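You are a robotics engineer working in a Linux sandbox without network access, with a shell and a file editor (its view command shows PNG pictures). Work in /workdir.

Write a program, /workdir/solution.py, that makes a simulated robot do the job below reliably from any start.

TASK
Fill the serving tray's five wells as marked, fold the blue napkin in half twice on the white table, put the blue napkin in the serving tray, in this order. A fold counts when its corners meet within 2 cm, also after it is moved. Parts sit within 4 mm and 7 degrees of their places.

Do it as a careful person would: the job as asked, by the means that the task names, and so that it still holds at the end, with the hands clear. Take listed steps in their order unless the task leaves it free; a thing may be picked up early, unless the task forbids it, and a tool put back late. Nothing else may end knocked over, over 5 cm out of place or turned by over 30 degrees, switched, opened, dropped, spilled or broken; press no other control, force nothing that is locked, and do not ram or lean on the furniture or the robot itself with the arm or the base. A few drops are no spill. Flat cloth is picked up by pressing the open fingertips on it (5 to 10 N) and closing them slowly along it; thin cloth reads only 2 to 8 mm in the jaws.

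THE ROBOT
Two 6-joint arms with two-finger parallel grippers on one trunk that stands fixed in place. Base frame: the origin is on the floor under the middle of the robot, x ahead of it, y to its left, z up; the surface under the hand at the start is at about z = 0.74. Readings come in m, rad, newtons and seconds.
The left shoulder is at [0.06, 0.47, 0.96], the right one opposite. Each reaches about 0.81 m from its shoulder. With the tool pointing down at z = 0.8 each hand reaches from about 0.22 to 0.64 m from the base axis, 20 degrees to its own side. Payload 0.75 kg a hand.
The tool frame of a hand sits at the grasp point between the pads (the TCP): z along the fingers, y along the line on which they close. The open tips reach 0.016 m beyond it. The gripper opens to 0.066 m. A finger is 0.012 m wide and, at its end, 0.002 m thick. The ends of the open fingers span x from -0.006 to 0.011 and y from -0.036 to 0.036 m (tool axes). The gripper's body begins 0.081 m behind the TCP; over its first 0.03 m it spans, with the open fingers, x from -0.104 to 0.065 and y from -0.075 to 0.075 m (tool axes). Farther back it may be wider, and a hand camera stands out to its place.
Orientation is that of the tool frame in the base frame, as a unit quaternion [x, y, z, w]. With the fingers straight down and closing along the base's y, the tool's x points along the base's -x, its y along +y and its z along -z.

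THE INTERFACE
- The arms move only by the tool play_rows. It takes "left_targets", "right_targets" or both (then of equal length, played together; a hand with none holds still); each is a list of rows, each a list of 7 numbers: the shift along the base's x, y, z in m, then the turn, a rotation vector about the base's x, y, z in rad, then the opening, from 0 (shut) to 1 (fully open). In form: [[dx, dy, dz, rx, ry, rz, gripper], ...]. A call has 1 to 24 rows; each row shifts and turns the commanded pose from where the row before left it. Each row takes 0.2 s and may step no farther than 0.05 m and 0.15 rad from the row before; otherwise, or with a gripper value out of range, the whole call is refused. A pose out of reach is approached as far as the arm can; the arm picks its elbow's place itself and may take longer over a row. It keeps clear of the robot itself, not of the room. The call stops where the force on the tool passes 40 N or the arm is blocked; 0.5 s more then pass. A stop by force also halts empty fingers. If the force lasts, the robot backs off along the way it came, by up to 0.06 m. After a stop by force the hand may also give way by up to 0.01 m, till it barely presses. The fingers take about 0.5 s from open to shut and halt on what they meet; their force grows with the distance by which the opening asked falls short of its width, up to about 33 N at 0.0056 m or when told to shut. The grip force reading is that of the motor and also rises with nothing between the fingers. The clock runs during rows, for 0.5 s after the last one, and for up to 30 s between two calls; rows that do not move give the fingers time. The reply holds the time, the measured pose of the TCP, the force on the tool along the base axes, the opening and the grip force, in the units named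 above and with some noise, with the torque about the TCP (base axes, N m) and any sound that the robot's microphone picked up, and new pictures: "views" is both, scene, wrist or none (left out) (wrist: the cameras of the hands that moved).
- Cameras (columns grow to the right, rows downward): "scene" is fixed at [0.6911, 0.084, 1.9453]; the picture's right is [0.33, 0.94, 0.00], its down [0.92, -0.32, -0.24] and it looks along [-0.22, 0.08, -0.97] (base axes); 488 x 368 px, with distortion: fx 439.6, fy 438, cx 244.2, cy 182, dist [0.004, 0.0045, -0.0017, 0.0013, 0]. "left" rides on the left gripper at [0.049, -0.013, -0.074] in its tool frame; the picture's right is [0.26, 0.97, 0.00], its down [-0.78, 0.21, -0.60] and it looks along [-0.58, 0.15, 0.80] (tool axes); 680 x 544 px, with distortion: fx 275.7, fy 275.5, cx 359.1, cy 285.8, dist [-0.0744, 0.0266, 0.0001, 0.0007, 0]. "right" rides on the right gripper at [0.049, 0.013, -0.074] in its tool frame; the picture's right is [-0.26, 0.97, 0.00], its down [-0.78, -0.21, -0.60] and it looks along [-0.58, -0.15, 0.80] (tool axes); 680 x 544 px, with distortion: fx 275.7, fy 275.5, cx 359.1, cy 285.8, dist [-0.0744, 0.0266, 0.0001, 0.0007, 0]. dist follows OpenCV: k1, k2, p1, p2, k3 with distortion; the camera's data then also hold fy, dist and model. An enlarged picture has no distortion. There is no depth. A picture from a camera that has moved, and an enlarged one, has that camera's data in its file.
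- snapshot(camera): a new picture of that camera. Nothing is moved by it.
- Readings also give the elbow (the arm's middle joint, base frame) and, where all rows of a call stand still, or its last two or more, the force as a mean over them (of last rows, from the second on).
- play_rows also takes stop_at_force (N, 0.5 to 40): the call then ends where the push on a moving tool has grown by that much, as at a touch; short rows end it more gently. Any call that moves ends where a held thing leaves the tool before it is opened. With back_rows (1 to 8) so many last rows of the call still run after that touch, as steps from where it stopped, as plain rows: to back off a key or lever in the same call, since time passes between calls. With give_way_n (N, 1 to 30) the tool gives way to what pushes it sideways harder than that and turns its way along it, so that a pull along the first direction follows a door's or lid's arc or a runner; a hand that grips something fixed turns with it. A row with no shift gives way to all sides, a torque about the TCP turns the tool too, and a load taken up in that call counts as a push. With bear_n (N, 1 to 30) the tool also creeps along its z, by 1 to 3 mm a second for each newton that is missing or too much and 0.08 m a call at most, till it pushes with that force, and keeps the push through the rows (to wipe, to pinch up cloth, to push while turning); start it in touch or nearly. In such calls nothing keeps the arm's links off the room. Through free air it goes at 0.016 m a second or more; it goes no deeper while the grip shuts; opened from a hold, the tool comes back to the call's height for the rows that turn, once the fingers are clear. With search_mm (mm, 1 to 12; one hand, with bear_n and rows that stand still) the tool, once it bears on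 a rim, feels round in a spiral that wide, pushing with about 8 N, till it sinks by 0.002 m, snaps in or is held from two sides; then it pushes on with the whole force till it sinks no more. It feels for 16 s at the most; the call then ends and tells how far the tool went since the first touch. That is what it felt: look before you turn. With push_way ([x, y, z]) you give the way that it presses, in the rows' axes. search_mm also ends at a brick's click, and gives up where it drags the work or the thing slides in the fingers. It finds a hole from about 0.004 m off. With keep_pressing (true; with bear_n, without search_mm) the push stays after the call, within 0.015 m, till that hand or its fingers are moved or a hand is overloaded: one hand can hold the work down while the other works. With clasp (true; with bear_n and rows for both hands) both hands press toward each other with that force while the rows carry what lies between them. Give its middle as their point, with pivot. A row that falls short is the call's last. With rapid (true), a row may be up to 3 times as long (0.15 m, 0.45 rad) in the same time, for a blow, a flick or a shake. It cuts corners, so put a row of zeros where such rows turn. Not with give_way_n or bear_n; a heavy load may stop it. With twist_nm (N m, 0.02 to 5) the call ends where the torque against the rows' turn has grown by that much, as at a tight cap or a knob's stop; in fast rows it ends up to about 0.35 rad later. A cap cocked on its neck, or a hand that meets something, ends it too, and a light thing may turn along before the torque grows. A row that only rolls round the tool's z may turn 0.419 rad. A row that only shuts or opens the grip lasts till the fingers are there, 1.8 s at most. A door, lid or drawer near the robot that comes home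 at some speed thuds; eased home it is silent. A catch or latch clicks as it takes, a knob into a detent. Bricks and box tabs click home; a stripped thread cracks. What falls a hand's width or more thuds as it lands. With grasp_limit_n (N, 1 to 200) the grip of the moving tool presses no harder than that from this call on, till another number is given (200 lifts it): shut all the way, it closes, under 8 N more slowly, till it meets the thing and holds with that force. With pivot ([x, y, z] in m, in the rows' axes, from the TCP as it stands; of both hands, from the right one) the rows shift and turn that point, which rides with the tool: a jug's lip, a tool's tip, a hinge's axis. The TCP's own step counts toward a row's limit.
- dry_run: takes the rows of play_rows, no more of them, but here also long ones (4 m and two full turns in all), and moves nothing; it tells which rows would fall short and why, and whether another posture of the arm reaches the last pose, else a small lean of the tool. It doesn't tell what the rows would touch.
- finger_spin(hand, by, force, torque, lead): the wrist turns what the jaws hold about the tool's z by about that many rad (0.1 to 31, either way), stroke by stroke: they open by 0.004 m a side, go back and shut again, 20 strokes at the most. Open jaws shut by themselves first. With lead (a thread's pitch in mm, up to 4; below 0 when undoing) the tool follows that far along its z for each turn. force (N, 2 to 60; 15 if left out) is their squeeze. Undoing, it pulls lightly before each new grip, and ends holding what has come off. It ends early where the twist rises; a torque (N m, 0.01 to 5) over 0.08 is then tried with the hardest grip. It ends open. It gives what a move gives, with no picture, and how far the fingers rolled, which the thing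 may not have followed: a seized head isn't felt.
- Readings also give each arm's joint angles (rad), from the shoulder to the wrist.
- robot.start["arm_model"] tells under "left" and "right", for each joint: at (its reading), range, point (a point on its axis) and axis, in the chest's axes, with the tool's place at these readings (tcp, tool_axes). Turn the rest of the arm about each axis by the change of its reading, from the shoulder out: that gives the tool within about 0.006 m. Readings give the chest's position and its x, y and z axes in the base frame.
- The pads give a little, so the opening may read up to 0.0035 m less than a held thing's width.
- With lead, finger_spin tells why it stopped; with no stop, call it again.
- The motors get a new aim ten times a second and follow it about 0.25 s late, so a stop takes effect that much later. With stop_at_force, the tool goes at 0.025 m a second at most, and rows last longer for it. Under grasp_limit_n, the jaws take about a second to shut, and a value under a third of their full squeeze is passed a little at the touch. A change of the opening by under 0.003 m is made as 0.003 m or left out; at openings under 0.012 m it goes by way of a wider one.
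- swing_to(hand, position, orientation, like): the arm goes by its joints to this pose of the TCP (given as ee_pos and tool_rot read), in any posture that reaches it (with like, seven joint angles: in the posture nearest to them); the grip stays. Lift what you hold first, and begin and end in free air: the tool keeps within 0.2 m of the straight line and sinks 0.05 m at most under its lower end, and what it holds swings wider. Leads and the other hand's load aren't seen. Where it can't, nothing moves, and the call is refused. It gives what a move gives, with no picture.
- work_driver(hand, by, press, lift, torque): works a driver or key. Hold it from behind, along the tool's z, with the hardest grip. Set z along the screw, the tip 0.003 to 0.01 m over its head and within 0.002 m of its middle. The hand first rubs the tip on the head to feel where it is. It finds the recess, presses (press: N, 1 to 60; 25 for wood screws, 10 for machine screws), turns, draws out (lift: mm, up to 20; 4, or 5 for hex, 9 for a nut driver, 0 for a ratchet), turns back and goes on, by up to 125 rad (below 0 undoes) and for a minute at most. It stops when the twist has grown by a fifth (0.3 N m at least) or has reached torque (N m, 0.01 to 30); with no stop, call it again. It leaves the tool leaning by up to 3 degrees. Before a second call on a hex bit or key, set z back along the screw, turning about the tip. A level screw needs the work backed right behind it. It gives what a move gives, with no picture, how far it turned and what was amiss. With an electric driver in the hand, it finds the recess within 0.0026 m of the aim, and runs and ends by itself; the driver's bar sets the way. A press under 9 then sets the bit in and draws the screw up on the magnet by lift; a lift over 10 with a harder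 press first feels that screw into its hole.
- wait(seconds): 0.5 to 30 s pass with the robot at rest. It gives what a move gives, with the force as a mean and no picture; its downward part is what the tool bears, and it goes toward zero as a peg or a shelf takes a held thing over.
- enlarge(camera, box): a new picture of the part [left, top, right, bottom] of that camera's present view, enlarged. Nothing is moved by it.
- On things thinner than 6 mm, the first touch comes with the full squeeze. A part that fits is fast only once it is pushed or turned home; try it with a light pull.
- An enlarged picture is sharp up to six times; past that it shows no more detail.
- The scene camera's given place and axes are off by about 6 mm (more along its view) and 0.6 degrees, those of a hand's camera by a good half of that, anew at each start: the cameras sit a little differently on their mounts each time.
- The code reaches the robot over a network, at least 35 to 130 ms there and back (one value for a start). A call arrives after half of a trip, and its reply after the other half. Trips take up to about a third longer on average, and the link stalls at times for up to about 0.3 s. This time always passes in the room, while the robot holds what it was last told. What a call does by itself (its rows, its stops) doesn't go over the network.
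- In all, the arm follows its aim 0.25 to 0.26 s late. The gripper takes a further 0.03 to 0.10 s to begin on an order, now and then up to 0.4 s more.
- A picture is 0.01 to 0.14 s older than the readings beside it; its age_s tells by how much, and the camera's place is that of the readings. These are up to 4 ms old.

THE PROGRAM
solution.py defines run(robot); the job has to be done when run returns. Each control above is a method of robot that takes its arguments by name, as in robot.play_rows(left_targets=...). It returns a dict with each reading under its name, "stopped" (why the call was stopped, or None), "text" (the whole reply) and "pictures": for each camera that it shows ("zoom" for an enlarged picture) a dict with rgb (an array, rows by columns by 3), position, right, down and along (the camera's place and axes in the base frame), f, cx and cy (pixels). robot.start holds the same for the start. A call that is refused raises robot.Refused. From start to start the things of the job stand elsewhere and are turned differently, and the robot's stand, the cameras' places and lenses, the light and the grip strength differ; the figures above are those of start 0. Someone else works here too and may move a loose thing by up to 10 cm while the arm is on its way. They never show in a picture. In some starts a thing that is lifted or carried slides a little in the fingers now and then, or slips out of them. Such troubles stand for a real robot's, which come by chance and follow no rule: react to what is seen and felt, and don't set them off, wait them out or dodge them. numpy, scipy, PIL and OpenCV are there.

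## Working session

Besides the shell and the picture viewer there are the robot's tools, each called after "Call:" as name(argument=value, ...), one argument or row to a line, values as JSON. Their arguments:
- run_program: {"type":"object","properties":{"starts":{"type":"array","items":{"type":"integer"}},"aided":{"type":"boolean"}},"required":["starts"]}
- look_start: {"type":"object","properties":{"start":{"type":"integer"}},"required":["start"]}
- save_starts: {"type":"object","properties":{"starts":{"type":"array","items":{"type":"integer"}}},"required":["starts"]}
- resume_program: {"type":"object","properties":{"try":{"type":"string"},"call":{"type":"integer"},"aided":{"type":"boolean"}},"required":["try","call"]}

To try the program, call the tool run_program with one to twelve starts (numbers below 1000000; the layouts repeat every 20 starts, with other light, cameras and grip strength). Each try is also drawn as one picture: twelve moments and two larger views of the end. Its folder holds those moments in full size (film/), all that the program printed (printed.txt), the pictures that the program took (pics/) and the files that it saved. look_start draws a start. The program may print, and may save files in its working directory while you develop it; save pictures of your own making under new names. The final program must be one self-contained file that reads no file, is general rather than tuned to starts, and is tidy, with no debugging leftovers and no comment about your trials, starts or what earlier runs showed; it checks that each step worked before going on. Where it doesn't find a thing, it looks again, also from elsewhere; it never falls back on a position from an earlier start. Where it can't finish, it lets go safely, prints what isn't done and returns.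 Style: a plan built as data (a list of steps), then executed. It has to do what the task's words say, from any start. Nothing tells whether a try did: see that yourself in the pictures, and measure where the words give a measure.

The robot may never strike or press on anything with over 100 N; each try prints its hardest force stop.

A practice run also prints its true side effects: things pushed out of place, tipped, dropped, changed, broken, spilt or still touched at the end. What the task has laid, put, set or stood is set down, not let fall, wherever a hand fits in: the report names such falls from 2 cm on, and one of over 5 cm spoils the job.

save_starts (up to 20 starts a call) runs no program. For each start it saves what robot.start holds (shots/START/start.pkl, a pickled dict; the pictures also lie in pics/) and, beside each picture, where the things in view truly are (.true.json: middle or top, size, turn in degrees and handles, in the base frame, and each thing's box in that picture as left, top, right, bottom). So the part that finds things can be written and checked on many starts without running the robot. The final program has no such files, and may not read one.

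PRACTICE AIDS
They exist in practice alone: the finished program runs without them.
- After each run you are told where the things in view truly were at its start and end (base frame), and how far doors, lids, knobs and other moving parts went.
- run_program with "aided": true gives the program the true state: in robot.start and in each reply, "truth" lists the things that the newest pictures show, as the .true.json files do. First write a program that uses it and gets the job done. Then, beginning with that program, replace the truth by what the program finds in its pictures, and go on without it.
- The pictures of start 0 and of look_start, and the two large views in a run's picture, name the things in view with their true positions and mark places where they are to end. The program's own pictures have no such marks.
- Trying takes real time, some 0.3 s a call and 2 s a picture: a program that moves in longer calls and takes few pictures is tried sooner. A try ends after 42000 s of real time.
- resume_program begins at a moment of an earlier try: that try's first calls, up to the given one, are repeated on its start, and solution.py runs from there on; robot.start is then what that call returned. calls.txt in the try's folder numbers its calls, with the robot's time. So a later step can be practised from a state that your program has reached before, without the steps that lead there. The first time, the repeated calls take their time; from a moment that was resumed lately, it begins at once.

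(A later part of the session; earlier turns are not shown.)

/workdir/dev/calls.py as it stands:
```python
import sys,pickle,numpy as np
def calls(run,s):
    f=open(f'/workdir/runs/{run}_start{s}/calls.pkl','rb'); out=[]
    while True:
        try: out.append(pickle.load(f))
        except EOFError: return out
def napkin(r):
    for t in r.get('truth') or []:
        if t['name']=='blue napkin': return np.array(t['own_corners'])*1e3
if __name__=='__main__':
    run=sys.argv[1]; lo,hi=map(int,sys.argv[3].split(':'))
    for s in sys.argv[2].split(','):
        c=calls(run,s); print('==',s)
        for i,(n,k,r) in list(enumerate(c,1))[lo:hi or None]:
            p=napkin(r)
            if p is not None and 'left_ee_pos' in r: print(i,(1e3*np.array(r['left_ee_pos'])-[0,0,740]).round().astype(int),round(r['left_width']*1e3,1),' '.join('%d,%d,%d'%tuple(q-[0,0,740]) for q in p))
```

```bash
cd /workdir && cat src/g_carry.py && cat dev/e28.py && cat dev/clean.py && cat src/z_dev.py
```

```text
# ---------------------------------------------------------------- laying the napkin in the tray

SPINE_HOLD, TOWED_LENGTH = 0.034, 0.135


def towing(start, end):
    """Frames for a hand that tows a flat thing from lying behind the frame start to lying behind the frame end."""
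    tails = [apply(start, -TOWED_LENGTH * Y), apply(end, -(TOWED_LENGTH + 0.06) * Y)]
    length = np.linalg.norm(tails[1] - tails[0])
    curve = CubicHermiteSpline([0, length], tails, [start[:3, 1], end[:3, 1]])
    frames = [flat(curve(way), heading(curve(way, 1)) - np.pi / 2) @ pose(TOWED_LENGTH * Y) for way in np.arange(0.006, length, 0.012)]
    return frames + straight(frames[-1], end, 0.012)


def towing_heights(tray, frames):
    """How high the napkin's leading edge has to be at each frame to pass over the rim and the parts."""
    ways = np.r_[0, np.cumsum(np.linalg.norm(np.diff([frame[:3, 3] for frame in frames], axis=0), axis=1))]
    needs = np.full(len(frames), 0.062)
    for index, frame in enumerate(frames):
        for part in tray.tops:
            aside, ahead, height = apply(inverse(frame), tray.top(part)[:3, 3])
            if abs(aside) < 0.095 + part.radius and abs(ahead) < 0.025 + part.radius:
                needs[index] = max(needs[index], height + 0.04)
    heights = (needs - 0.7 * abs(ways - ways[:, None])).max(1)
    return np.minimum(heights, np.minimum(0.035 + 1.2 * ways, FLOOR_TOP + 0.012 + 0.9 * (ways[-1] - ways)))


def crosses_wells(tray):
    """Whether the row of wells lies to the right of the bay, so that the napkin has to pass over it."""
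    return tray.frame[1, 1] < -np.sqrt(0.5)


def bay_frame(tray):
    """The frame of the napkin's place in the tray, with y along the side of the tray that runs to the left.

    A napkin that passes over the wells keeps away from the tall glass.
    """
    middle = apply(tray.frame, BAY_MIDDLE + 0.035 * X * crosses_wells(tray))
    return flat(middle, wrap(4 * heading(tray.frame[:3, 0])) / 4)


def lay_in_tray(body, tray):
    """Nips the folded napkin by its spine, lifts that over the rim and tows the rest after it into the tray."""
    arm = body.left
    for attempt, (depth, least) in enumerate(V["nips"]):
        tray.survey(body)
        square = see_square(body, 0.0); spread("before carry")
        frame, sides = square.box(); note("stack", ints(frame[:2, 3]), ints(sides), np.degrees(heading(frame[:3, 0])))
        ahead = frame[:3, 1]
        anchor = square.border(frame[:3, 3], ahead, 0.03) - depth * ahead
        hold = nip(anchor, ahead, depth + 0.018, astride(arm, anchor, heading(ahead) - np.pi / 2, 0).tool, 0.157, 0.005)
        if pinch(body, square.edges[(square.edges.points - anchor) @ ahead < -0.01], {arm: hold}, 4, 0.022, is_sound=lambda: arm.width > least):
            break
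    else:
        raise Trouble("the folded napkin is not caught")
    start = flat(apply(arm.tool, TIP), heading(ahead) - np.pi / 2)
    frames = towing(start, bay_frame(tray) @ pose(Y * ((anchor - frame[:3, 3]) @ ahead + 0.012)))
    tools = [arm.leaning(tip_at(apply(each, UP * height), each @ pose(axes=pointing_down(0))), spare=0.008)
             for each, height in zip(frames, towing_heights(tray, frames))]
    note("room", round(1e3 * min(tray.clearance(apply(tool, hand_points(0))) for tool in tools[:-3])), ints(towing_heights(tray, frames)))
    tools = [raised(arm.tool, 0.02)] + tools
    for way in np.array_split(np.arange(len(tools)), 4):
        body.travel({arm: [tools[index] for index in way]}, step=0.02, views="both"); spread("towing")
        check_hold([arm])
    let_go(body, arm, frames[-1][:3, 1], 0.04)


def straighten(body, tray, part):
    """If the napkin has left the shaker leaning in its well, closes the fingers loosely round it, which rights it."""
    if not crosses_wells(tray):
        return
    arm, top, way = body.left, tray.seat(part), -tray.frame[:3, 1]
    tools = [holding(part, top, pointing_down(heading(way) + side * np.pi / 2)) for side in (-1, 1)]
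    tool = arm.leaning(min(tools, key=lambda tool: abs(arm.angles_for(tool)[5])), way, 0.012)
    aside = pose(0.01 * way) @ tool
    for _ in range(3):
        body.travel({arm: [cruising(arm, arm.tool), cruising(arm, tool), raised(aside, 0.045)]}, {arm: FULL_OPENING}, views="wrist")
        view = tray.look(body, arm) or body.hand_view(arm); say("UPRIGHT?", part.name, [round(refine_top(view, part, top, np.eye(6)[:2], 0.003, m)[1], 2) for m in (top_match, close_match)], TRUTH and [t["tilt"] for n, t in TRUTH.items() if n.endswith(part.name) and "tilt" in t])
        if refine_top(view, part, top, np.eye(6)[:2], 0.003, close_match)[1] > FAIR_MATCH and not V.pop("pat", 0):
            return
        body.travel({arm: aside}, step=0.012)
        body.travel({arm: tool}, {arm: 2 * part.radius + 0.003}, step=0.003, views="wrist")
        body.grip({arm: wide_opening(part)}, rows=2)


def check_tray(body, tray):
    """Looks whether the parts are still in their wells and the napkin lies flat within the rim."""
    tray.survey(body)
    square = see_square(body, FLOOR_TOP); spread("END")
    local = apply(inverse(tray.frame), square.outline) - BAY_MIDDLE
    say("FINAL seated", len(tray.seated), "margins", ints(BAY_HALF + local.min(0)[:2]), ints(BAY_HALF - local.max(0)[:2]), "sides", ints(square.box()[1]))
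    if len(tray.seated) < len(PARTS):
        raise Trouble("a part has left its well")
    if (abs(local[:, :2]) - BAY_HALF).max() > 0.015:
        raise Trouble("the napkin lies over the tray's rim")


# ---------------------------------------------------------------- the plan

Step = namedtuple("Step", "what action things")


def make_plan():
    weave = Weave()
    return [Step("find the tray and its parts", get_bearings, ()),
            *[Step(f"stand the {part.name} in its well", fill_well, (part,)) for part in PARTS],
            Step("fold the napkin in half", fold_once, (weave,)),
            Step("take the folded napkin's open corner", take_open_corner, (weave,)),
            Step("fold the napkin in half again", fold_again, (weave,)),
            Step("lay the napkin in the tray", lay_in_tray, ()),
            *[Step(f"see that the {part.name} still stands upright", straighten, (part,)) for part in (SALT, PEPPER)],
            Step("check the filled tray", check_tray, ())]


def run(robot):
    body, tray, plan = Body(robot), Tray(), make_plan()
    for index, step in enumerate(plan):
        try:
            step.action(body, tray, *step.things)
        except (Trouble, robot.Refused) as trouble:
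            print(f"Stopped: {trouble}.\nNot done: {'; '.join(each.what for each in plan[index:])}.")
            with suppress(Trouble, robot.Refused):
                stand_down(body)
            return
        print(f"Done: {step.what}.")

def look_corner(body, weave, base, follow):
    point, across, along = weave.at(HALF_SIDE, -HALF_SIDE), weave.frame[:3, 0], weave.frame[:3, 1]
    area = point[:2] - [0.24, 0.14], point[:2] + [0.06, 0.14]
    view = body.scene_view(grid(*np.transpose(area), [TABLE_Z]))
    with suppress(Trouble):
        cloth = Cloth(view, TABLE_Z + 0.002, area)
        ends = [cloth.border(point - k * across, -along, 0.008) for k in (0.02, 0.08)]
        side = cloth.border(point + 0.015 * along, across, 0.006)
        slid = np.array([(side - point) @ across, (ends[0] - point) @ along + 0.002, 0])
        say("CORNER seen", ints(slid[:2]), "true", TRUTH and ints(((seen_corners()[1:3].mean(0) - point) @ weave.frame[:3, :3])[:2]), "turn", round(np.degrees(wrap(heading(ends[0] - ends[1]) - heading(base[:3, 0])))))
        if follow and np.linalg.norm(slid) < 0.025:
            weave.frame = pose(weave.frame[:3, :3] @ slid) @ weave.frame
def fold_again(body, tray, weave):
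    """Lifts the strip's left end by both corners, draws the strip along, and lays that end over on the other one."""
    left, right = body.left, body.right
    see_strip(body, weave)
    held = (weave.at(HALF_SIDE, HALF_SIDE) - apply(left.tool, TIP)) @ weave.frame[:3, :3]; note("held", ints(held))
    anchor, depth = take_closed_corner(body, weave)
    tips = {right: anchor, left: on_table(apply(left.tool, TIP))}
    across = weave.frame[:3, 0]
    origin = flat(tips[left], heading(across))
    holds = {arm: inverse(origin) @ tip_at(tip + (arm is right) * 0.002 * across, arm.tool) for arm, tip in tips.items()}

    def carry(frames, step, leads=((0, 0),) * 3, **options):
        """Takes both holds through the frames, the right one ahead and higher by the leads."""
        body.travel({arm: [arm.leaning(frame @ pose(np.r_[0, -lead, rise] * (arm is right)) @ hold, spare=0.004)
                           for frame, (lead, rise) in zip(frames, leads)] for arm, hold in holds.items()}, step=step, **options)
        hands(body)
        check_hold(holds)

    def laid(back, height):
        return flat(weave.at(HALF_SIDE, -HALF_SIDE), heading(weave.frame[:3, 0])) @ pose([-held[0] - 0.001, OPEN_TAIL + back, height])

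    carry([origin @ pose([0, 0, 0.05])], 0.02, views="wrist")
    top = pose([origin[0, 3], 0.14 + left.shift[1], TABLE_Z + 0.19])
    carry([origin @ pose([0, 0.01, 0.11]), top], 0.025, [(0, -0.008)] * 2, views="wrist")
    drawn = see_napkin(body, 0.0035)
    end = drawn.outline[drawn.outline[:, 1] < drawn.outline[:, 1].min() + 0.06]
    guess = flat([end[:, 0].max() - HALF_SIDE - 0.003, end[:, 1].min() + HALF_SIDE + 0.005], 0.0)
    weave.follow(drawn, guess, lambda threads: (threads[:, 0] > 0.05) & (threads[:, 1] < -0.06))
    state("drawn", left, weave.at(HALF_SIDE, -HALF_SIDE), weave.frame); note("yaw", np.degrees(heading(weave.frame[:3, 0])), np.degrees(heading(across)))
    holds[right][:2, 3] += [-0.005, depth - OPEN_TAIL - apply(inverse(origin), anchor)[1]]
    base = weave.frame.copy()
    for k, group in enumerate(V.get("path", [LAY_OVER, LAY_DOWN])):
        last = k == len(V.get("path", [0, 0])) - 1
        carry([laid(*place[:2]) for place in group], 0.012 if group[-1][1] < 0.05 else 0.02, [place[2:] for place in group], views="both")
        state("laid" if last else "half" if k == 0 else "sub", left, weave.at(HALF_SIDE, -HALF_SIDE), weave.frame)
        look_corner(body, weave, base, V.get("follow", 0) and not last)
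    let_go(body, right, -weave.frame[:3, 1], 0.044)
    park(body, [right])
    let_go(body, left, -weave.frame[:3, 1], 0.046, WAY_OFF_CORNER)
    spread("left off", weave.frame)
    body.move({left: left.leaning(top @ holds[left], spare=0.004)})
    body.swing(left, left.reading_for(pose([0.36, 0.25, 1.0], pointing_down(-1.6)), 1), 1)
    see_square(body, 0.0)



def trial(robot): drive(robot, lambda s: {})
"""Builds the clean solution.py from src/ without the development aids."""
import re, glob, sys, json, runpy
DEV = r'(?:note|say|trace|nap|state|spread|map_truth|keep)\(|hands\(body\)'
V = json.load(open("dev/V.json"))
out = []
for path in sorted(glob.glob("src/[a-y]_*.py")):
    for line in open(path).read().split("\n")[:-1]:
        text = line.strip()
        if re.match(rf'(?:for [^:]*: |if [^:]*: )?(?:{DEV})', text) or text.endswith("#D"): continue
        out.append(re.sub(rf'; (?:{DEV}).*$', '', line))
text = "\n".join(out) + "\n"
text = re.sub(r'V\["(\w+)"\]', lambda m: repr(V[m.group(1)]), text)
text = text.replace("except Trouble as t:", "except Trouble:")
target = sys.argv[1] if len(sys.argv) > 1 else "solution.py"
open(target, "w").write(text)
m = runpy.run_path(target); assert "run" in m
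print("clean", len(out), "lines; longest", max(map(len, out)), "; left over:", re.findall(rf'\b(?:{DEV})', text))


# ---- development aids
import time, os, pickle
np.set_printoptions(precision=1, suppress=True, linewidth=200)
T0 = time.time()
CALLS = [0]
TRUTH = {}
LOG = open("log.txt", "w") if "runs" in os.getcwd() else None
def say(*a): print(*a, file=LOG, flush=True)
def note(*a): say("   ", *a)
def trace(body, reply, plans):
    odd = [l for l in reply["text"].split("\n") if not l.startswith(("left_", "right_", "chest", "t:")) and "joints allow" not in l]
    o = f'[{CALLS[0]}] t={reply["t"]:.1f} ({time.time()-T0:.0f})'
    for arm in plans: o += f' | {arm.name[0]} {1e3*arm.tool[:3,3]} e{1e3*gap(arm.aim,arm.reading)[:3]} F{arm.force.round()} w{1e3*arm.width:.1f}'
    say(o, *odd, reply["stopped"] or "")
class Spy:
    def __init__(s, robot):
        s._r = robot; s.start = robot.start; s.Refused = robot.Refused; s.log = [("start", {}, robot.start)]; s._see(robot.start)
    def _see(s, r):
        seen = set()
        for t in r.get("truth") or []:
            if t["name"] not in seen: TRUTH[t["name"]] = t; seen.add(t["name"])
    def __getattr__(s, name):
        def call(**k):
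            r = getattr(s._r, name)(**k); CALLS[0] += 1; s._see(r)
            if LOG: pickle.dump((name, k, {a: b for a, b in r.items() if a != "pictures"}), open("calls.pkl", "ab"))
            return r
        return call
def keep(kind, view, part, top, across=None, path="kept.pkl"):
    if LOG or path != "kept.pkl": pickle.dump(dict(kind=kind, call=CALLS[0], part=part.name, camera=view.camera.copy(), top=top, across=across, hidden=cv2.imencode(".png", view.hidden)[1], truth=next((t for n, t in TRUTH.items() if part.name in n and "label" not in n and "well" not in n and "tilt" in t), None)), open(path, "ab"))
def nap(tag=""):
    t = TRUTH.get("blue napkin")
    if t is None: return
    c = np.array(t["own_corners"]); d = lambda i, j: round(1e3 * np.linalg.norm(c[i] - c[j]))
    say("    NAPKIN", tag, (1e3 * c).round().astype(int).tolist(), t["top_z"], t["lies_open"], "d03 d12 d01 d23 d02 d13", d(0, 3), d(1, 2), d(0, 1), d(2, 3), d(0, 2), d(1, 3)); return c
def start_number():
    import re
    return int(re.search(r"start(\d+)", os.getcwd()).group(1))
V = {}
SEEN = [np.eye(3)[:2]]
def corners(): return np.array(TRUTH["blue napkin"]["own_corners"])
def seen_corners():
    c = corners(); return np.c_[np.c_[c[:, :2], np.ones(4)] @ SEEN[0].T, c[:, 2]]
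def similar(a, b):
    a, b = a @ [1, 1j], b @ [1, 1j]; k = np.vdot(a - a.mean(), b - b.mean()) / np.vdot(a - a.mean(), a - a.mean()); t = b.mean() - k * a.mean()
    return np.array([[k.real, -k.imag, t.real], [k.imag, k.real, t.imag]])
def map_truth(weave):
    if not TRUTH: return
    seen = weave.at(HALF_SIDE * np.array([-1, -1, 1, 1]), HALF_SIDE * np.array([1, -1, -1, 1]))[:, :2]
    SEEN[0] = similar(corners()[:, :2], seen)
    note("truth map residual", 1e3 * (seen_corners()[:, :2] - seen).ravel())
def ints(x): return np.round(1e3 * np.asarray(x)).astype(int).tolist()
def state(tag, arm, goal, frame):
    if not TRUTH: return
    axes = frame[:3, :3].T
    say("AT", tag, "tip off", ints(axes @ (lower_tip(arm) - goal)), "corners from goal", ints((seen_corners() - on_table(goal)) @ axes.T), "top", TRUTH["blue napkin"]["top_z"], "w", round(1e3 * arm.width, 1))
def spread(tag, frame=np.eye(4)):
    if not TRUTH: return
    c = seen_corners(); w = np.linalg.norm(c[:, None] - c, axis=2).max()
    say("SPREAD", tag, round(1e3 * w), ints((c - on_table(c[1:3].mean(0))) @ frame[:3, :3]), "at", ints(c[1:3].mean(0)[:2]), "top", TRUTH["blue napkin"]["top_z"], TRUTH["blue napkin"]["lies_open"])
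def hands(body):
    B = np.r_[HAND_BOXES, [[[-0.027, -0.06, -0.068], [0.027, 0.06, -0.04]]]]; P = np.concatenate([grid(*np.linspace(lo, hi, 5).T) for lo, hi in B]); a, b = body.left.tool, body.right.tool
    note("hands", round(1e3 * min(box_distance(apply(inverse(a) @ b, P), B), box_distance(apply(inverse(b) @ a, P), B))), ints(apply(b, TIP) - apply(a, TIP)), np.degrees(body.left.angles[3:]).round(), np.degrees(body.right.angles[3:]).round())
def run(robot):
    try: trial(robot)
    except Trouble as t: say("TROUBLE", t)
    except Exception:
        import traceback; say("CRASH", traceback.format_exc())
        if LOG is None: raise
class Keeper(pickle.Pickler):
    def persistent_id(s, o):
        if isinstance(o, Spy): return "robot"
        if isinstance(o, Part): return "part:" + o.name
        if isinstance(o, type) and globals().get(o.__name__) is o and o.__module__ == Part.__module__: return "class:" + o.__name__
def checkpoint(path, index, body, tray, weave):
    body.overview._blurred = {}
    with open(path, "wb") as f: Keeper(f).dump((index, body, tray, weave, SEEN[0], CALLS[0], dict(TRUTH)))
def restore(path, spy):
    class Loader(pickle.Unpickler):
        def persistent_load(s, p):
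            return spy if p == "robot" else next(x for x in PARTS if x.name == p[5:]) if p.startswith("part:") else globals()[p[6:]]
    index, body, tray, weave, SEEN[0], CALLS[0], truth = Loader(open(path, "rb")).load()
    TRUTH.update(truth)
    return index, body, tray, weave
def drive(robot, variant, skip=lambda step: False):
    """The whole plan, or a queued job (dev/jobs/START_*.json: run, call, V, do) from a checkpoint."""
    import glob, json
    s = start_number(); spy = Spy(robot); plan = make_plan(); first = 0; job = None
    V.update(json.load(open("/workdir/dev/V.json")))
    if robot.start["t"] > 0:
        for f in sorted(glob.glob(f"/workdir/dev/jobs/{s}_*.json")):
            try: os.rename(f, f + ".taken"); job = json.load(open(f + ".taken")); break
            except OSError: pass
        first, body, tray, weave = restore(f"/workdir/runs/{job['run']}_start{s}/ck_{job['call']}.pkl", spy)
        plan = [step._replace(things=(weave,)) if step.things and isinstance(step.things[0], Weave) else step for step in plan]
        V.update(job["V"]); say("JOB", job)
        if job.get("do"): return globals()[job["do"]](body, tray, weave)
    else:
        if LOG: pickle.dump(robot.start, open("start.pkl", "wb"))
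        body, tray, weave = Body(spy), Tray(), plan[6].things[0]; V.update(variant(s))
    say("VARIANT", V)
    for index, step in list(enumerate(plan))[first:(job or {}).get("until")]:
        if not job and skip(step): continue
        say("STEP", step.what, CALLS[0])
        if LOG and not job: checkpoint(f"ck_{CALLS[0]}.pkl", index, body, tray, weave)
        try: step.action(body, tray, *step.things)
        except Trouble as t:
            if step.action is not fill_well: raise
            say("TROUBLE", t)
    say("DONE")
```

```bash
cd /workdir && cat dev/jq.py dev/paths.py dev/jl.py dev/t101.py dev/t97.py && python3 dev/jl.py runs/06[1-6]*
```

```text
"""queue lay-path jobs: jq.py RUN START CALL UNTIL name ..."""
import sys, json, time
P={
'B':[[(145,156,-11,-8),(52,70,0,-3)],[(27,46,-1,-1.5)],[(2,22,-2,0),(-2,14,-3,0)]],
'H':[[(145,156,-11,-8),(52,70,0,3)],[(27,46,-2,8)],[(2,22,-4,12),(-2,14,-5,14)]],
'S':[[(145,156,-11,-8),(52,70,-4,-3)],[(27,46,-8,-1.5)],[(2,22,-11,0),(-2,14,-12,0)]],
'T':[[(145,156,-11,-8),(90,122,-5,-5),(42,76,0,-3)],[(18,48,-1,-1.5)],[(2,24,-2,0),(-2,14,-3,0)]],
'L':[[(145,156,-11,-8),(62,62,0,-3)],[(32,34,-1,-1.5)],[(8,18,-2,0),(-2,14,-3,0)]],
}
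try: exec(open('/workdir/dev/paths.py').read())
except OSError: pass
def variant(name):
    kind,*opts=name.split('+'); V={'kind':name,'path':[[[v/1e3 for v in p] for p in g] for g in P[kind]]}
    for o in opts: k,_,x=o.partition('='); V[k]=float(x) if x else 1
    return V
if __name__=='__main__':
    run,s,call,until=sys.argv[1:5]
    for name in sys.argv[5:]:
        json.dump({'run':run,'call':int(call),'V':variant(name),'until':int(until)},open(f'/workdir/dev/jobs/{s}_{time.time():.4f}.json','w')); time.sleep(0.002)
P.update({
'U':[[(145,150,-11,0),(56,66,0,9)],[(30,42,-1,8)],[(4,20,-4,4),(-2,14,-5,4)]],
'W':[[(145,148,-11,-2),(60,62,0,10)],[(33,38,-2,9)],[(6,19,-8,5),(-2,14,-10,4)]],
'X':[[(145,148,-11,-8),(60,62,-2,-1)],[(33,38,-5,0)],[(6,19,-10,2),(-2,14,-12,2)]],
})
"""summary of job logs: jl.py DIR..."""
import sys,re,ast
for d in sys.argv[1:]:
    t=open(d+'/log.txt').read()
    print('==',d[5:],*re.findall(r"'kind': '(\S+)'",t)[:1],'yaw0',*re.findall(r'\n    yaw (\S{1,4})',t),'wr',*re.findall(r'closed right.*WIDTH (\S+)',t)[-1:])
    t=t[t.find('AT drawn'):]
    for l in t.split('\n'):
        m=re.match(r'AT (half|sub|laid) tip off (\[.*?\]) corners from goal (\[\[.*\]\])',l)
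        if m: print('  ',m.group(1),'tip',m.group(2),end=' ')
        elif re.match(r'CORNER|SPREAD (left off|END)|TROUBLE|CRASH',l): print(l[:110])
        elif re.match(r'\s+(square|stack|closed left)',l): print(l[:90])
"""fold 2: motion of the centre and of the lower corners, call by call"""
import re,glob,sys,ast; sys.path.insert(0,'dev')
from calls import *
np.set_printoptions(precision=0,suppress=True,linewidth=220)
def nap(r):
    t=next((t for t in r.get('truth') or [] if t['name']=='blue napkin'),None)
    return t and (np.array(t['centre'])[:2]*1e3,np.array(t['own_corners'])[1:3,:2].mean(0)*1e3,t)
rows=[]
for run in sys.argv[1:]:
  for d in sorted(glob.glob(f'/workdir/runs/{run}_start*'),key=lambda x:int(x.split('start')[-1])):
    try: t=open(d+'/log.txt').read()
    except OSError: continue
    if 'SPREAD left off' not in t or 'JOB' in t: continue
    s=d.split('start')[-1]; C=calls(run,s)
    n=lambda pos:int(re.findall(r'\n\[(\d+)\]',t[:pos])[-1])
    h,l=n(t.rindex('AT half')),n(t.rindex('AT laid')); e=n(t.rindex('SPREAD left off'))
    S=[nap(C[i-1][2]) for i in (h,l,l+1,l+2,e)]
    if any(x is None for x in S): continue
    ang=[np.degrees(np.angle((x[1]-x[0])@[1,1j]))+45 for x in S]
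    r=np.array(ast.literal_eval(re.search(r'SPREAD left off \d+ (\[\[.*?\]\])',t).group(1)))
    w=re.search(r'closed left.*WIDTH (\S+)',t[t.rindex('SPREAD left off'):]); v=re.search(r"'kind': '(\w+)'",t)
    end=re.search(r'SPREAD END (\d+ \[\[.*?\]\])',t); y0=float(re.search(r'\n    yaw (\S+)',t).group(1))
    rows.append(((v and v.group(1) or ''),ang[-1]-y0,f"{v and v.group(1) or ''} {run} {s:>3} yaw0 {y0:2.0f} turn "+' '.join('%3.0f'%(a-y0) for a in ang)+f" | b {S[1][1]-S[0][1]} {S[3][1]-S[1][1]} {S[4][1]-S[3][1]} | rest {r[0,0]} {r[0,1]} {r[3,0]} {r[3,1]} w {w and w.group(1)} END {end and end.group(1).split(' ')[0]}"))
for *_,l in sorted(rows): print(l)
"""all transports: every nip's width and the rest state before it, then the shift"""
import re,glob,sys; sys.path.insert(0,'dev')
exec(open('dev/t81.py').read().split('rows=[]')[0])
out=[]
for run in sys.argv[1:]:
  for d in sorted(glob.glob(f'/workdir/runs/{run}_start*'),key=lambda x:int(x.split('start')[-1])):
    try: t=open(d+'/log.txt').read()
    except OSError: continue
    if 'SPREAD END' not in t or 'SPREAD before carry' not in t or 'JOB' in t: continue
    s=d.split('start')[-1]; C=calls(run,s)
    def at(pos):
        n=int(re.findall(r'\n\[(\d+)\]',t[:pos])[-1])
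        return next(x for x in (rel(C[i][2]) for i in range(n-1,len(C))) if x is not None)
    try:
        P=[m.start() for m in re.finditer('SPREAD before carry',t)]; R=[at(p) for p in P]; E=at(t.rindex('SPREAD END'))
    except Exception: continue
    W=[re.search(r'closed left (\[.*?\]).*WIDTH (\S+)',t[p:]) for p in P]
    ST=[re.search(r'stack \[(.*?)\] \[(.*?)\] (\S+)',t[p:]) for p in P]
    TOP=[re.search(r'top (\S+)',t[p:]).group(1) for p in P]
    I=lambda a:' '.join('%3d'%round(v) for v in a)
    out.append((float(W[-1].group(2)),f"{run} {s:>3} L{int(s)%20:<2} shift {I((E-R[-1])[:4])} end {I(E[:5])} | "+' | '.join(f"{I(r[:4])} w{w.group(2)} top{tp[2:]} {st.group(2)} yaw{float(st.group(3)):.0f}" for r,w,st,tp in zip(R,W,ST,TOP))))
for w,l in sorted(out): print('%4.1f'%w,l)
== 061_start327 H yaw0 4.97 wr 2.7
   half tip [-47, 89, 68] CORNER seen [-2, 1] true [-2, 2] turn 0
   sub tip [-47, 63, 46] CORNER seen [-2, 1] true [-2, 2] turn 0
   laid tip [-48, 34, 13] CORNER seen [0, 2] true [1, 4] turn 5
SPREAD left off 12 [[5, -9, 2], [0, 2, 1], [0, -2, 1], [-5, -9, 1]] at [562, -70] top 0.767 0.26
    square [188, 182]
== 062_start327 S yaw0 5.53 wr 1.9
   half tip [-47, 88, 68] CORNER seen [-1, 1] true [-1, 3] turn 0
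   sub tip [-48, 64, 46] CORNER seen [-1, 1] true [-1, 3] turn 0
   laid tip [-47, 34, 14] CORNER seen [-2, 4] true [-2, 6] turn 2
SPREAD left off 18 [[7, -15, 1], [0, 2, 1], [0, -2, 1], [-4, -15, 1]] at [561, -63] top 0.761 0.27
    square [188, 184]
== 063_start327 T yaw0 4.59 wr 1.9
   half tip [-48, 78, 74] CORNER seen [-1, 1] true [-2, 2] turn -1
   sub tip [-46, 54, 49] CORNER seen [-1, 1] true [-1, 2] turn 1
   laid tip [-49, 34, 14] CORNER seen [-4, -2] true [-4, -1] turn 2
SPREAD left off 32 [[8, -23, 1], [0, 2, 1], [0, -2, 1], [-6, -29, 1]] at [556, -73] top 0.771 0.27
    square [188, 194]
== 064_start327 U yaw0 5.72 wr 2.3
   half tip [-48, 92, 64] CORNER seen [-2, 1] true [-2, 2] turn 0
   sub tip [-47, 67, 42] CORNER seen [-1, 1] true [-1, 2] turn 1
   laid tip [-47, 34, 13] CORNER seen [-2, 5] true [-1, 7] turn 4
SPREAD left off 15 [[7, -11, 1], [0, 2, 1], [0, -2, 1], [-3, -13, 1]] at [559, -64] top 0.762 0.26
    square [188, 183]
    square [188, 183]
    stack [458, -2] [188, 183] 10.520793095569932
    closed left [3.1 0.7 3.2] [-0.2 -0.4 -0.4] WIDTH 9.5
== 065_start327 W yaw0 4.22 wr 2.7
   half tip [-45, 94, 63] CORNER seen [-1, 1] true [-1, 3] turn 0
   sub tip [-48, 72, 37] CORNER seen [0, 1] true [0, 3] turn 3
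   laid tip [-47, 35, 12] CORNER seen [2, 0] true [2, 4] turn 6
SPREAD left off 11 [[3, -1, 2], [0, 2, 1], [0, -2, 1], [-7, -5, 2]] at [561, -70] top 0.766 0.27
    square [188, 185]
    square [188, 186]
    stack [460, -1] [188, 186] 11.645971138681151
    closed left [3.1 0.5 3.3] [-0.4 -0.4 -0.4] WIDTH 11.0
== 066_start327 X yaw0 4.55 wr 1.9
   half tip [-47, 96, 60] CORNER seen [-1, 1] true [-2, 2] turn 0
   sub tip [-48, 70, 38] CORNER seen [0, 0] true [1, 3] turn 2
   laid tip [-48, 34, 13] CORNER seen [0, -1] true [1, 2] turn 4
SPREAD left off 12 [[4, -2, 2], [0, 2, 1], [0, -2, 1], [-8, -5, 2]] at [559, -69] top 0.768 0.27
    square [188, 187]
    square [188, 187]
    stack [460, 1] [188, 187] 10.539179964815606
    closed left [3.3 0.8 3.5] [-0.3 -0.1 -0.4] WIDTH 8.7
```

```bash
cd /workdir && python3 dev/t97.py 049 050 051 052 053 054 055 056 057 058 059 2>&1 | cut -c1-200
```

```text
 2.4 057 219 L19 shift   5   9   4   3 end  20  17   5  -5  37 |  15   9   1  -8 w2.4 top767 189, 180 yaw4
 3.5 058 233 L13 shift   4  11   3  11 end   8  -7  -3  -8  11 |   0 -25  -8 -23 w3.2 top766 188, 190 yaw17 |   2 -20  -6 -19 w3.5 top765 185, 186 yaw16 |   3 -19  -7 -19 w3.2 top765 185, 185 yaw16 | 
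 3.9 057 213 L13 shift   6  17   4  16 end   9  -7  -2  -8  13 |   3 -24  -6 -24 w3.9 top766 187, 188 yaw15
 6.9 056 209 L9  shift   7  16   6  15 end  13  16   1  15  21 |   5   0  -5   0 w6.9 top765 187, 189 yaw15
 7.4 057 214 L14 shift  -3  92   7  17 end   3  92   2  15  93 |   6   0  -5  -1 w7.4 top769 191, 181 yaw17
 7.6 056 203 L3  shift   5  13   6  14 end   8  11  -2   9  14 |   3  -2  -8  -4 w7.6 top77 191, 185 yaw9
 8.1 057 221 L1  shift   7  18   6  18 end  10  16   1  15  21 |   3  -2  -5  -3 w8.1 top767 189, 184 yaw13
 8.4 056 210 L10 shift   3  15   4  15 end   1   9  -8  10  14 |  -2  -6 -11  -5 w8.4 top765 189, 182 yaw23
 8.7 059 327 L7  shift  11  20   1   2 end  23  13  -1  -9  33 |  10 -12  -2 -11 w9.1 top763 188, 183 yaw9 |  10 -12  -2 -11 w9.5 top761 188, 182 yaw8 |  13  -7  -2 -11 w8.7 top76 191, 184 yaw7
 8.8 056 208 L8  shift  10  24   1   6 end  15   6  -6 -13  29 |   5 -18  -6 -19 w8.8 top765 187, 187 yaw11
 8.8 057 218 L18 shift   0   5  -1   4 end   6   2  -6  -2  13 |   6  -3  -5  -7 w8.8 top764 184, 183 yaw5
 9.0 054 122 L2  shift   2   9   0  -1 end   3   3  -5  -8  14 |   1  -7  -5  -8 w9.0 top769 188, 185 yaw9
 9.2 059 236 L16 shift  -1  18  -2  19 end   4  30  -6  24  30 |   5   0  -4  -3 w3.8 top774 188, 180 yaw15 |   4   8  -5   3 w8.6 top77 184, 187 yaw11 |   5  12  -4   5 w9.2 top769 183, 187 yaw8
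 9.8 056 206 L6  shift   2   9   2   3 end   0 -23 -12 -23  34 |  -2 -32 -14 -26 w9.8 top763 188, 192 yaw3
 9.9 058 231 L11 shift   3  13   2  12 end   5   6  -5   6  10 |   3  -7  -7  -7 w8.5 top766 188, 184 yaw18 |   3  -7  -7  -6 w9.2 top766 185, 182 yaw17 |   2  -7  -7  -6 w9.9 top766 184, 182 yaw16
 9.9 058 238 L18 shift   4  19   0  10 end  13   9  -3   1  18 |   9 -10  -3  -9 w9.9 top763 187, 181 yaw12
10.0 059 307 L7  shift   2  18  -3  12 end  13   8  -4   2  18 |  12 -10  -1 -11 w10.0 top761 189, 182 yaw12
10.1 058 239 L19 shift  -1   6  -1   7 end   2   3  -5   4   8 |   3  -3  -4  -3 w10.1 top766 186, 183 yaw7
10.2 054 127 L7  shift   5   6   4   7 end   7   3  -3   3  10 |   3  -3  -7  -4 w10.2 top769 186, 186 yaw8
10.3 056 205 L5  shift   5  21  -1  11 end  13   8  -6   1  21 |   8 -13  -6 -10 w10.3 top766 189, 185 yaw17
10.4 054 125 L5  shift   3  19   0  16 end   8   3  -8  -2  16 |   5 -16  -8 -18 w10.4 top763 187, 186 yaw11
10.4 059   4 L4  shift   0   7  -1   6 end   7   3  -5   0  12 |   7  -4  -4  -6 w10.4 top766 188, 180 yaw6
10.4 059 274 L14 shift   1  10  -1   8 end  10   5  -2   2  13 |   9  -5  -1  -6 w10.4 top766 186, 179 yaw7
10.5 054 123 L3  shift  -4  12  -3  10 end   5   9  -7   5  12 |   9  -3  -4  -5 w10.5 top767 188, 183 yaw11
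10.5 054 134 L14 shift  -1  13  -3  11 end   1   4 -10   3  11 |   2  -8  -7  -8 w10.5 top766 187, 181 yaw15
10.5 057 226 L6  shift   3   7   3   6 end  10   3 -10   0  20 |   7  -4 -13  -6 w10.5 top765 189, 182 yaw5
10.5 058 232 L12 shift   4   9   2   8 end  13   8   0   5  16 |   9  -2  -2  -3 w10.5 top766 188, 186 yaw6
10.6 054 131 L11 shift   0  13  -1  11 end   6   7  -6   6  12 |   7  -5  -5  -6 w10.6 top765 187, 178 yaw19
10.6 054 154 L14 shift   1   7   2   9 end   9   6   0   6  12 |   8  -2  -2  -3 w10.6 top767 188, 180 yaw7
10.6 059 254 L14 shift   4   9   6  12 end  14  10   3  11  18 |   9   1  -3  -1 w10.6 top766 187, 182 yaw9
10.6 059 267 L7  shift   3  11  -1   7 end  10   7  -3   2  14 |   7  -4  -2  -5 w10.6 top766 188, 184 yaw6
10.7 056 201 L1  shift   1   7   1   7 end   9   4  -1   2  11 |   8  -3  -2  -5 w10.7 top766 189, 185 yaw7
10.7 058 234 L14 shift  -3  11  -2  10 end   7   5  -3   5  10 |  10  -6  -2  -5 w10.7 top774 188, 184 yaw17
10.7 058 235 L15 shift   0  13   1  14 end   0   4 -11   5  12 |   0  -9 -12  -9 w10.7 top766 186, 183 yaw22
10.7 059  81 L1  shift   6  21   0  13 end  12   6  -5  -2  18 |   6 -15  -5 -15 w10.7 top763 187, 181 yaw21
10.8 058 227 L7  shift   4  13   5  15 end  11  11   0  11  16 |   7  -1  -5  -4 w10.8 top765 188, 184 yaw7
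10.8 058 230 L10 shift  -2   8  -2  10 end   5   3  -7   3  12 |   7  -6  -5  -7 w10.8 top764 189, 182 yaw18
10.8 059 227 L7  shift   0   6  -2   6 end   2   2  -6   1   8 |   2  -4  -3  -5 w10.8 top767 187, 183 yaw9
10.8 059 347 L7  shift   2  14   0  10 end   3   3  -9   0  12 |   1 -10  -9 -10 w10.8 top765 188, 181 yaw16
10.9 054 130 L10 shift   1  13  -2  10 end   8   4  -5   0  14 |   7  -9  -3  -9 w10.9 top764 187, 183 yaw17
10.9 054 133 L13 shift  -2   8  -1   7 end   8   6  -2   4  11 |  10  -2  -1  -3 w10.9 top765 188, 180 yaw14
10.9 056 200 L0  shift  -1  12   0  12 end   4   1  -7   3  11 |   6 -11  -6 -10 w10.9 top764 186, 179 yaw16
10.9 056 207 L7  shift   1   9   2   9 end   6   3  -7   1  13 |   6  -6  -9  -7 w10.9 top765 188, 185 yaw3
10.9 056 211 L11 shift   1   7   3   9 end   7   3  -1   3   9 |   6  -4  -4  -5 w10.9 top766 188, 183 yaw12
10.9 057 217 L17 shift   1   6   2   7 end   0   0 -11   1  12 |  -1  -6 -14  -6 w10.9 top766 190, 185 yaw23
10.9 057 222 L2  shift   0  16  -2  13 end   2   1  -7   0   9 |   2 -15  -5 -13 w10.9 top767 187, 184 yaw12
11.0 054 136 L16 shift  -2  11  -3  10 end   4   2  -8   1  12 |   6  -9  -5 -10 w11.0 top767 188, 181 yaw19
11.0 056 204 L4  shift   3  14   3  12 end  11   4  -4   2  15 |   8  -9  -8  -9 w11.0 top763 188, 183 yaw14
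11.0 057 220 L0  shift   0  13   2  13 end  -1   2  -8   3   9 |  -1 -11 -10 -10 w11.0 top766 189, 185 yaw18
11.1 058 228 L8  shift   2  12   2  11 end  -1  -2  -9   0   9 |  -4 -14 -10 -11 w11.1 top764 186, 183 yaw18
11.1 059 287 L7  shift   2  10   5  10 end   3   2  -5   3   8 |   1  -8 -10  -7 w11.1 top766 188, 182 yaw15
11.2 056 202 L2  shift   2  17  -1  15 end  10   5  -3   3  13 |   9 -12  -2 -12 w11.2 top761 187, 180 yaw20
11.2 057 212 L12 shift   2  10   4  12 end   4   3  -4   4   8 |   2  -7  -7  -8 w11.2 top766 187, 185 yaw17
11.2 058 229 L9  shift   4  12   2  10 end   6   4  -6   1  11 |   2  -8  -8  -9 w11.2 top763 188, 183 yaw15
11.6 058 236 L16 shift -37   7  -1   8 end -29  -2  -5  -1  29 |   8  -9  -4  -9 w11.6 top764 190, 181 yaw21
```

```bash
cd /workdir && for d in runs/058_start* runs/059_start*; do echo -n "$d: "; grep -h "NAPKIN hanging" $d/log.txt | tail -1 | sed 's/.*d03/d03/' | awk '{printf "hang %s %s | ", $7,$8}'; grep -h "SPREAD fold1" $d/log.txt | tail -1 | cut -c14-90; done; sed -n 1,200p src/c_cloth_see.py
```

```text
runs/058_start227: hang 15 20 | 369 [[6, 368, 1], [-1, 1, 1], [1, -1, 2], [-8, 365, 2]] at [531, -306] top 0.
runs/058_start228: hang 14 13 | 373 [[2, 369, 1], [0, 4, 1], [0, -4, 1], [-7, 362, 2]] at [524, -292] top 0.7
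runs/058_start229: hang 16 11 | 368 [[3, 367, 1], [-1, 2, 1], [1, -2, 2], [-10, 363, 2]] at [524, -321] top 0
runs/058_start230: hang 21 11 | 370 [[3, 368, 1], [1, 2, 1], [-1, -2, 1], [-9, 362, 2]] at [521, -306] top 0.
runs/058_start231: hang 16 23 | 371 [[3, 369, 1], [1, 2, 1], [-1, -2, 1], [-11, 363, 2]] at [527, -282] top 0
runs/058_start232: hang 17 19 | 369 [[4, 368, 1], [0, 2, 1], [0, -2, 1], [-8, 364, 2]] at [519, -316] top 0.7
runs/058_start233: hang 12 20 | 372 [[1, 369, 1], [1, 3, 1], [-1, -3, 1], [-8, 363, 2]] at [521, -280] top 0.
runs/058_start234: hang 16 23 | 371 [[11, 369, 1], [0, 2, 1], [0, -2, 1], [-4, 364, 2]] at [523, -264] top 0.
runs/058_start235: hang 16 14 | 369 [[0, 367, 1], [1, 2, 1], [-1, -2, 1], [-21, 361, 2]] at [533, -297] top 0
runs/058_start236: hang 24 16 | 368 [[4, 366, 1], [0, 2, 1], [0, -2, 2], [-10, 363, 2]] at [538, -290] top 0.
runs/058_start238: hang 20 11 | 368 [[5, 367, 1], [1, 1, 1], [-1, -1, 1], [-9, 362, 2]] at [521, -289] top 0.
runs/058_start239: hang 16 9 | 370 [[2, 367, 1], [0, 3, 1], [0, -3, 1], [-8, 362, 2]] at [521, -290] top 0.7
runs/059_start227: hang 13 22 | 374 [[0, 371, 1], [0, 3, 1], [0, -3, 1], [-7, 365, 2]] at [532, -314] top 0.7
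runs/059_start236: hang 12 10 | 370 [[4, 368, 1], [0, 2, 1], [0, -2, 1], [-9, 365, 2]] at [540, -286] top 0.7
runs/059_start247: hang 25 11 | 369 [[3, 367, 1], [0, 2, 1], [0, -2, 2], [-12, 364, 2]] at [537, -286] top 0.
runs/059_start254: hang 12 15 | 366 [[5, 365, 1], [1, 1, 1], [-1, -1, 1], [-10, 360, 2]] at [523, -288] top 0
runs/059_start267: hang 29 11 | 369 [[3, 367, 1], [1, 2, 1], [-1, -2, 1], [-10, 364, 2]] at [521, -294] top 0
runs/059_start274: hang 20 10 | 368 [[3, 366, 1], [1, 2, 1], [-1, -2, 1], [-9, 361, 2]] at [532, -266] top 0.
runs/059_start287: hang 29 7 | 370 [[7, 368, 1], [1, 2, 1], [-1, -2, 1], [-12, 365, 2]] at [518, -304] top 0
runs/059_start307: hang 12 18 | 367 [[7, 366, 1], [-1, 1, 1], [1, -1, 2], [-7, 363, 2]] at [514, -279] top 0.
runs/059_start327: hang 13 17 | 372 [[6, 370, 1], [0, 2, 1], [0, -2, 1], [-7, 365, 2]] at [533, -281] top 0.7
runs/059_start347: hang 15 11 | 369 [[7, 368, 1], [0, 2, 1], [0, -2, 2], [-10, 365, 2]] at [524, -273] top 0.
runs/059_start4: hang 13 14 | 370 [[3, 367, 1], [0, 3, 1], [0, -3, 1], [-9, 363, 2]] at [529, -281] top 0.7
runs/059_start81: hang 26 9 | 368 [[4, 367, 1], [0, 2, 1], [0, -2, 2], [-6, 364, 2]] at [520, -291] top 0.7


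# ---------------------------------------------------------------- seeing the napkin

CHECK_LOOK = (0.85, 0.52, 0.17, 0.25)
CHECK_PITCH, STRIPE, CHECKS = 0.0603, 0.0133, 6
HALF_SIDE = CHECKS * CHECK_PITCH / 2
WORK_AREA = ((0.16, -0.42), (0.86, 0.62))


class Map:
    """A picture redrawn as seen from straight above, on a level plane; rows run along x and columns along y."""

    def __init__(self, view, low, high, height, cell=0.001):
        self.low, self.cell, self.height = np.array(low[:2], float), cell, height
        axes = [np.arange(a, b, cell) for a, b in zip(low[:2], high[:2])]
        self.points = grid(*axes, [height]).reshape(len(axes[0]), len(axes[1]), 3)
        pixels = view.project(self.points)
        self.seen = view.sees(pixels, 0)
        self.rgb = view.colour(pixels, 0.5) * self.seen[..., None]
        bright = self.rgb[self.seen] if self.seen.any() else np.ones((1, 3))
        self.white = np.median(bright[bright.min(1) >= np.percentile(bright.min(1), 85)], 0)
        self.shade = self.rgb / np.maximum(self.white, 1)

    def place(self, columns_rows):
        cells = np.asarray(columns_rows, float).reshape(-1, 2)[:, ::-1]
        return np.c_[self.low + cells * self.cell, np.full(len(cells), self.height)]

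    def cells(self, points):
        return ((np.asarray(points)[..., :2] - self.low) / self.cell)[..., ::-1]

    def blueness(self):
        red, _, blue = np.moveaxis(self.shade, -1, 0)
        return (blue - red) / (blue + red + 0.1)


def check_edges(plan):
    """The outlines of the napkin's dark squares."""
    dark = plan.blueness() > 0.27
    red = cv2.GaussianBlur(plan.shade[..., 0], (0, 0), 0.8)
    slope = np.stack(np.gradient(cv2.GaussianBlur(red, (0, 0), 1.2))[::-1], -1)
    edges = Edges()
    for outline in cv2.findContours(dark.astype(np.uint8), cv2.RETR_LIST, cv2.CHAIN_APPROX_NONE)[0]:
        if cv2.contourArea(outline) * plan.cell ** 2 < 4e-4:
            continue
        cells = outline[::8, 0].astype(np.float32)
        outward = unit(sample(slope, cells))
        offsets = np.arange(-4, 4.1, 0.25)
        rise = np.maximum(np.gradient(sample(red, cells[:, None] + outward[:, None] * offsets[:, None]), axis=1), 0)
        weights = np.maximum(rise - 0.5 * rise.max(1, keepdims=True), 0) + 1e-9
        cells = cells + outward * ((weights * offsets).sum(1) / weights.sum(1))[:, None]
        across = np.c_[outward[:, ::-1], np.zeros(len(cells))]
        edges += Edges(plan.place(cells), np.cross(UP, across), [CHECK_LOOK] * len(cells))[rise.sum(1) > 0.2]
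    return edges


def flat(point, yaw):
    """A frame on the table."""
    return pose([point[0], point[1], TABLE_Z], turn(UP * yaw))


def on_table(points):
    return points * [1, 1, 0] + UP * TABLE_Z


def rigid_fit(points, places):
    """The level shift and turn that take the points closest to the places."""
    a, b = points - points.mean(0), places - places.mean(0)
    rotation = turn(UP * np.arctan2(np.cross(a, b)[:, 2].sum(), (a * b)[:, :2].sum()))
    return pose(places.mean(0) - rotation @ points.mean(0), rotation)


class Cloth:
    """What a picture shows of the napkin: its outline, the middles of its whole dark squares, and their edges."""

    def __init__(self, view, height, area):
        self.plan = plan = Map(view, *area, height)
        self.blue = blue = cv2.GaussianBlur(plan.blueness(), (0, 0), 1.0) * (plan.shade[..., 2] > 0.3)
        squares = cv2.morphologyEx((blue > 0.27).astype(np.uint8), cv2.MORPH_OPEN, np.ones((5, 5)))
        cloth = cv2.morphologyEx((blue > 0.045) * cv2.dilate(squares, np.ones((45, 45))), cv2.MORPH_CLOSE, np.ones((5, 5)))
        labels, count = ndimage.label(cv2.morphologyEx(cloth, cv2.MORPH_OPEN, np.ones((3, 3))))
        darks = ndimage.sum(blue > 0.27, labels, np.arange(count + 1))
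        if darks[1:].max(initial=0) * plan.cell ** 2 < 0.003:
            raise Trouble("the napkin is not in sight")
        mask = ndimage.binary_fill_holes(labels == 1 + darks[1:].argmax())
        self.outline = plan.place(cv2.findContours(mask.astype(np.uint8), cv2.RETR_EXTERNAL, cv2.CHAIN_APPROX_NONE)[0][0])
        self.share = mask.sum() * plan.cell ** 2 / (2 * HALF_SIDE) ** 2
        self.edges = check_edges(plan)
        red = cv2.GaussianBlur(plan.shade[..., 0], (0, 0), 0.8)
        dark = mask & (red < (np.median(red[mask & (blue > 0.27)]) + np.median(red[mask & (blue < 0.2)])) / 2)
        dark = cv2.morphologyEx(dark.astype(np.uint8), cv2.MORPH_OPEN, np.ones((7, 7)))
        _, _, stats, middles = cv2.connectedComponentsWithStats(dark)
        sizes = stats[:, cv2.CC_STAT_AREA] * (plan.cell / (CHECK_PITCH - STRIPE)) ** 2
        self.squares = plan.place(middles[(sizes > 0.8) & (sizes < 1.25)])

    def box(self):
        """The frame of the smallest rectangle round the outline, turned by 45 degrees at most, and its sides."""
        corners = cv2.boxPoints(cv2.minAreaRect(self.outline[:, :2].astype(np.float32)))
        frame = flat(corners.mean(0), wrap(4 * heading(corners[1] - corners[0])) / 4)
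        return frame, np.ptp(apply(inverse(frame), self.outline), axis=0)[:2]

    def border(self, point, outward, width=0.015):
        """The outline's outermost place on the line through the point."""
        offsets = self.outline - point
        reach = offsets[abs(offsets @ np.cross(UP, outward)) < width] @ outward
        if not len(reach):
            raise Trouble("the napkin's border is hidden")
        return point + outward * np.median(reach[reach > reach.max() - 0.006])

    def blueness_at(self, points):
        return sample(self.blue, self.plan.cells(points))

    def lightness_at(self, points):
        return sample(self.plan.shade, self.plan.cells(points)).min(-1)


class Weave:
    """The napkin's own shape, taken while it lies open: where its threads run, in a frame at its middle.

    Once it is folded, the frame is that of the layer which was last seen on top.
    """

    def __init__(self):
        self.frame, self.threads, self.squares, self.weights = np.eye(4), None, None, None

    def learn(self, cloth):
        frame, _ = cloth.box()
        if len(cloth.squares) < 30:
            raise Trouble("the napkin is not seen lying open")
        local = apply(inverse(frame), cloth.squares)[:, :2]
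        index = np.round((local - (local.min(0) + local.max(0)) / 2) / CHECK_PITCH - 0.5) + 0.5
        self.threads = np.c_[index * CHECK_PITCH, np.zeros(len(index))]
        for axis, way in enumerate(np.eye(3)[:2]):
            beyond = [cloth.squares[index[:, axis] * side > 2] + side * CHECK_PITCH / 2 * frame[:3, axis] for side in (-1, 1)]
            low, high = (np.median(cloth.blueness_at(points)) for points in beyond)
            self.threads += np.sign(low - high) * STRIPE / 2 * way
        self.frame = rigid_fit(self.threads, cloth.squares)
        self.squares = apply(inverse(self.frame), cloth.squares)
        nearness = self.nearness(self.threads)
        self.weights = np.linalg.solve(nearness + 0.01 * np.eye(len(nearness)), self.squares - self.threads)

    def nearness(self, threads):
        distances = np.linalg.norm(np.reshape(threads, (-1, 1, 3)) - self.threads, axis=2)
        return np.exp(-0.5 * (distances / 0.08) ** 2)

    def at(self, along, across):
        """Where the point lies that is that far from the middle, counted along the threads."""
        threads = np.stack(np.broadcast_arrays(along, across, 0.0), -1)
        return on_table(apply(self.frame, threads + (self.nearness(threads) @ self.weights).reshape(threads.shape)))

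    def follow(self, cloth, guess, uppermost):
        """Finds the frame of the part that is uppermost (a test on thread places), from a guess."""
        own = self.squares[uppermost(self.threads)]
        for reach in (0.029, 0.015, 0.006):
            distances = np.linalg.norm(apply(guess, own)[:, None] - cloth.squares, axis=2)
            matched = distances.min(1, initial=1) < reach
            if matched.sum() < max(2, len(own) / 2):
                raise Trouble("the napkin's top layer does not lie flat")
            guess = rigid_fit(own[matched], cloth.squares[distances.argmin(1)[matched]])
        self.frame = guess


def see_napkin(body, height):
    """The napkin in an enlarged scene picture, taken to lie at this height over the table."""
    outline = Cloth(body.scene_view(), TABLE_Z + height, WORK_AREA).outline[:, :2]
    middle, half = (outline.min(0) + outline.max(0)) / 2, np.maximum(np.ptp(outline, axis=0) / 2 + 0.04, 0.2)
    view = body.scene_view(grid(*np.transpose([middle - half, middle + half]), [TABLE_Z]))
    return Cloth(view, TABLE_Z + height, (middle - half - 0.05, middle + half + 0.05))
```

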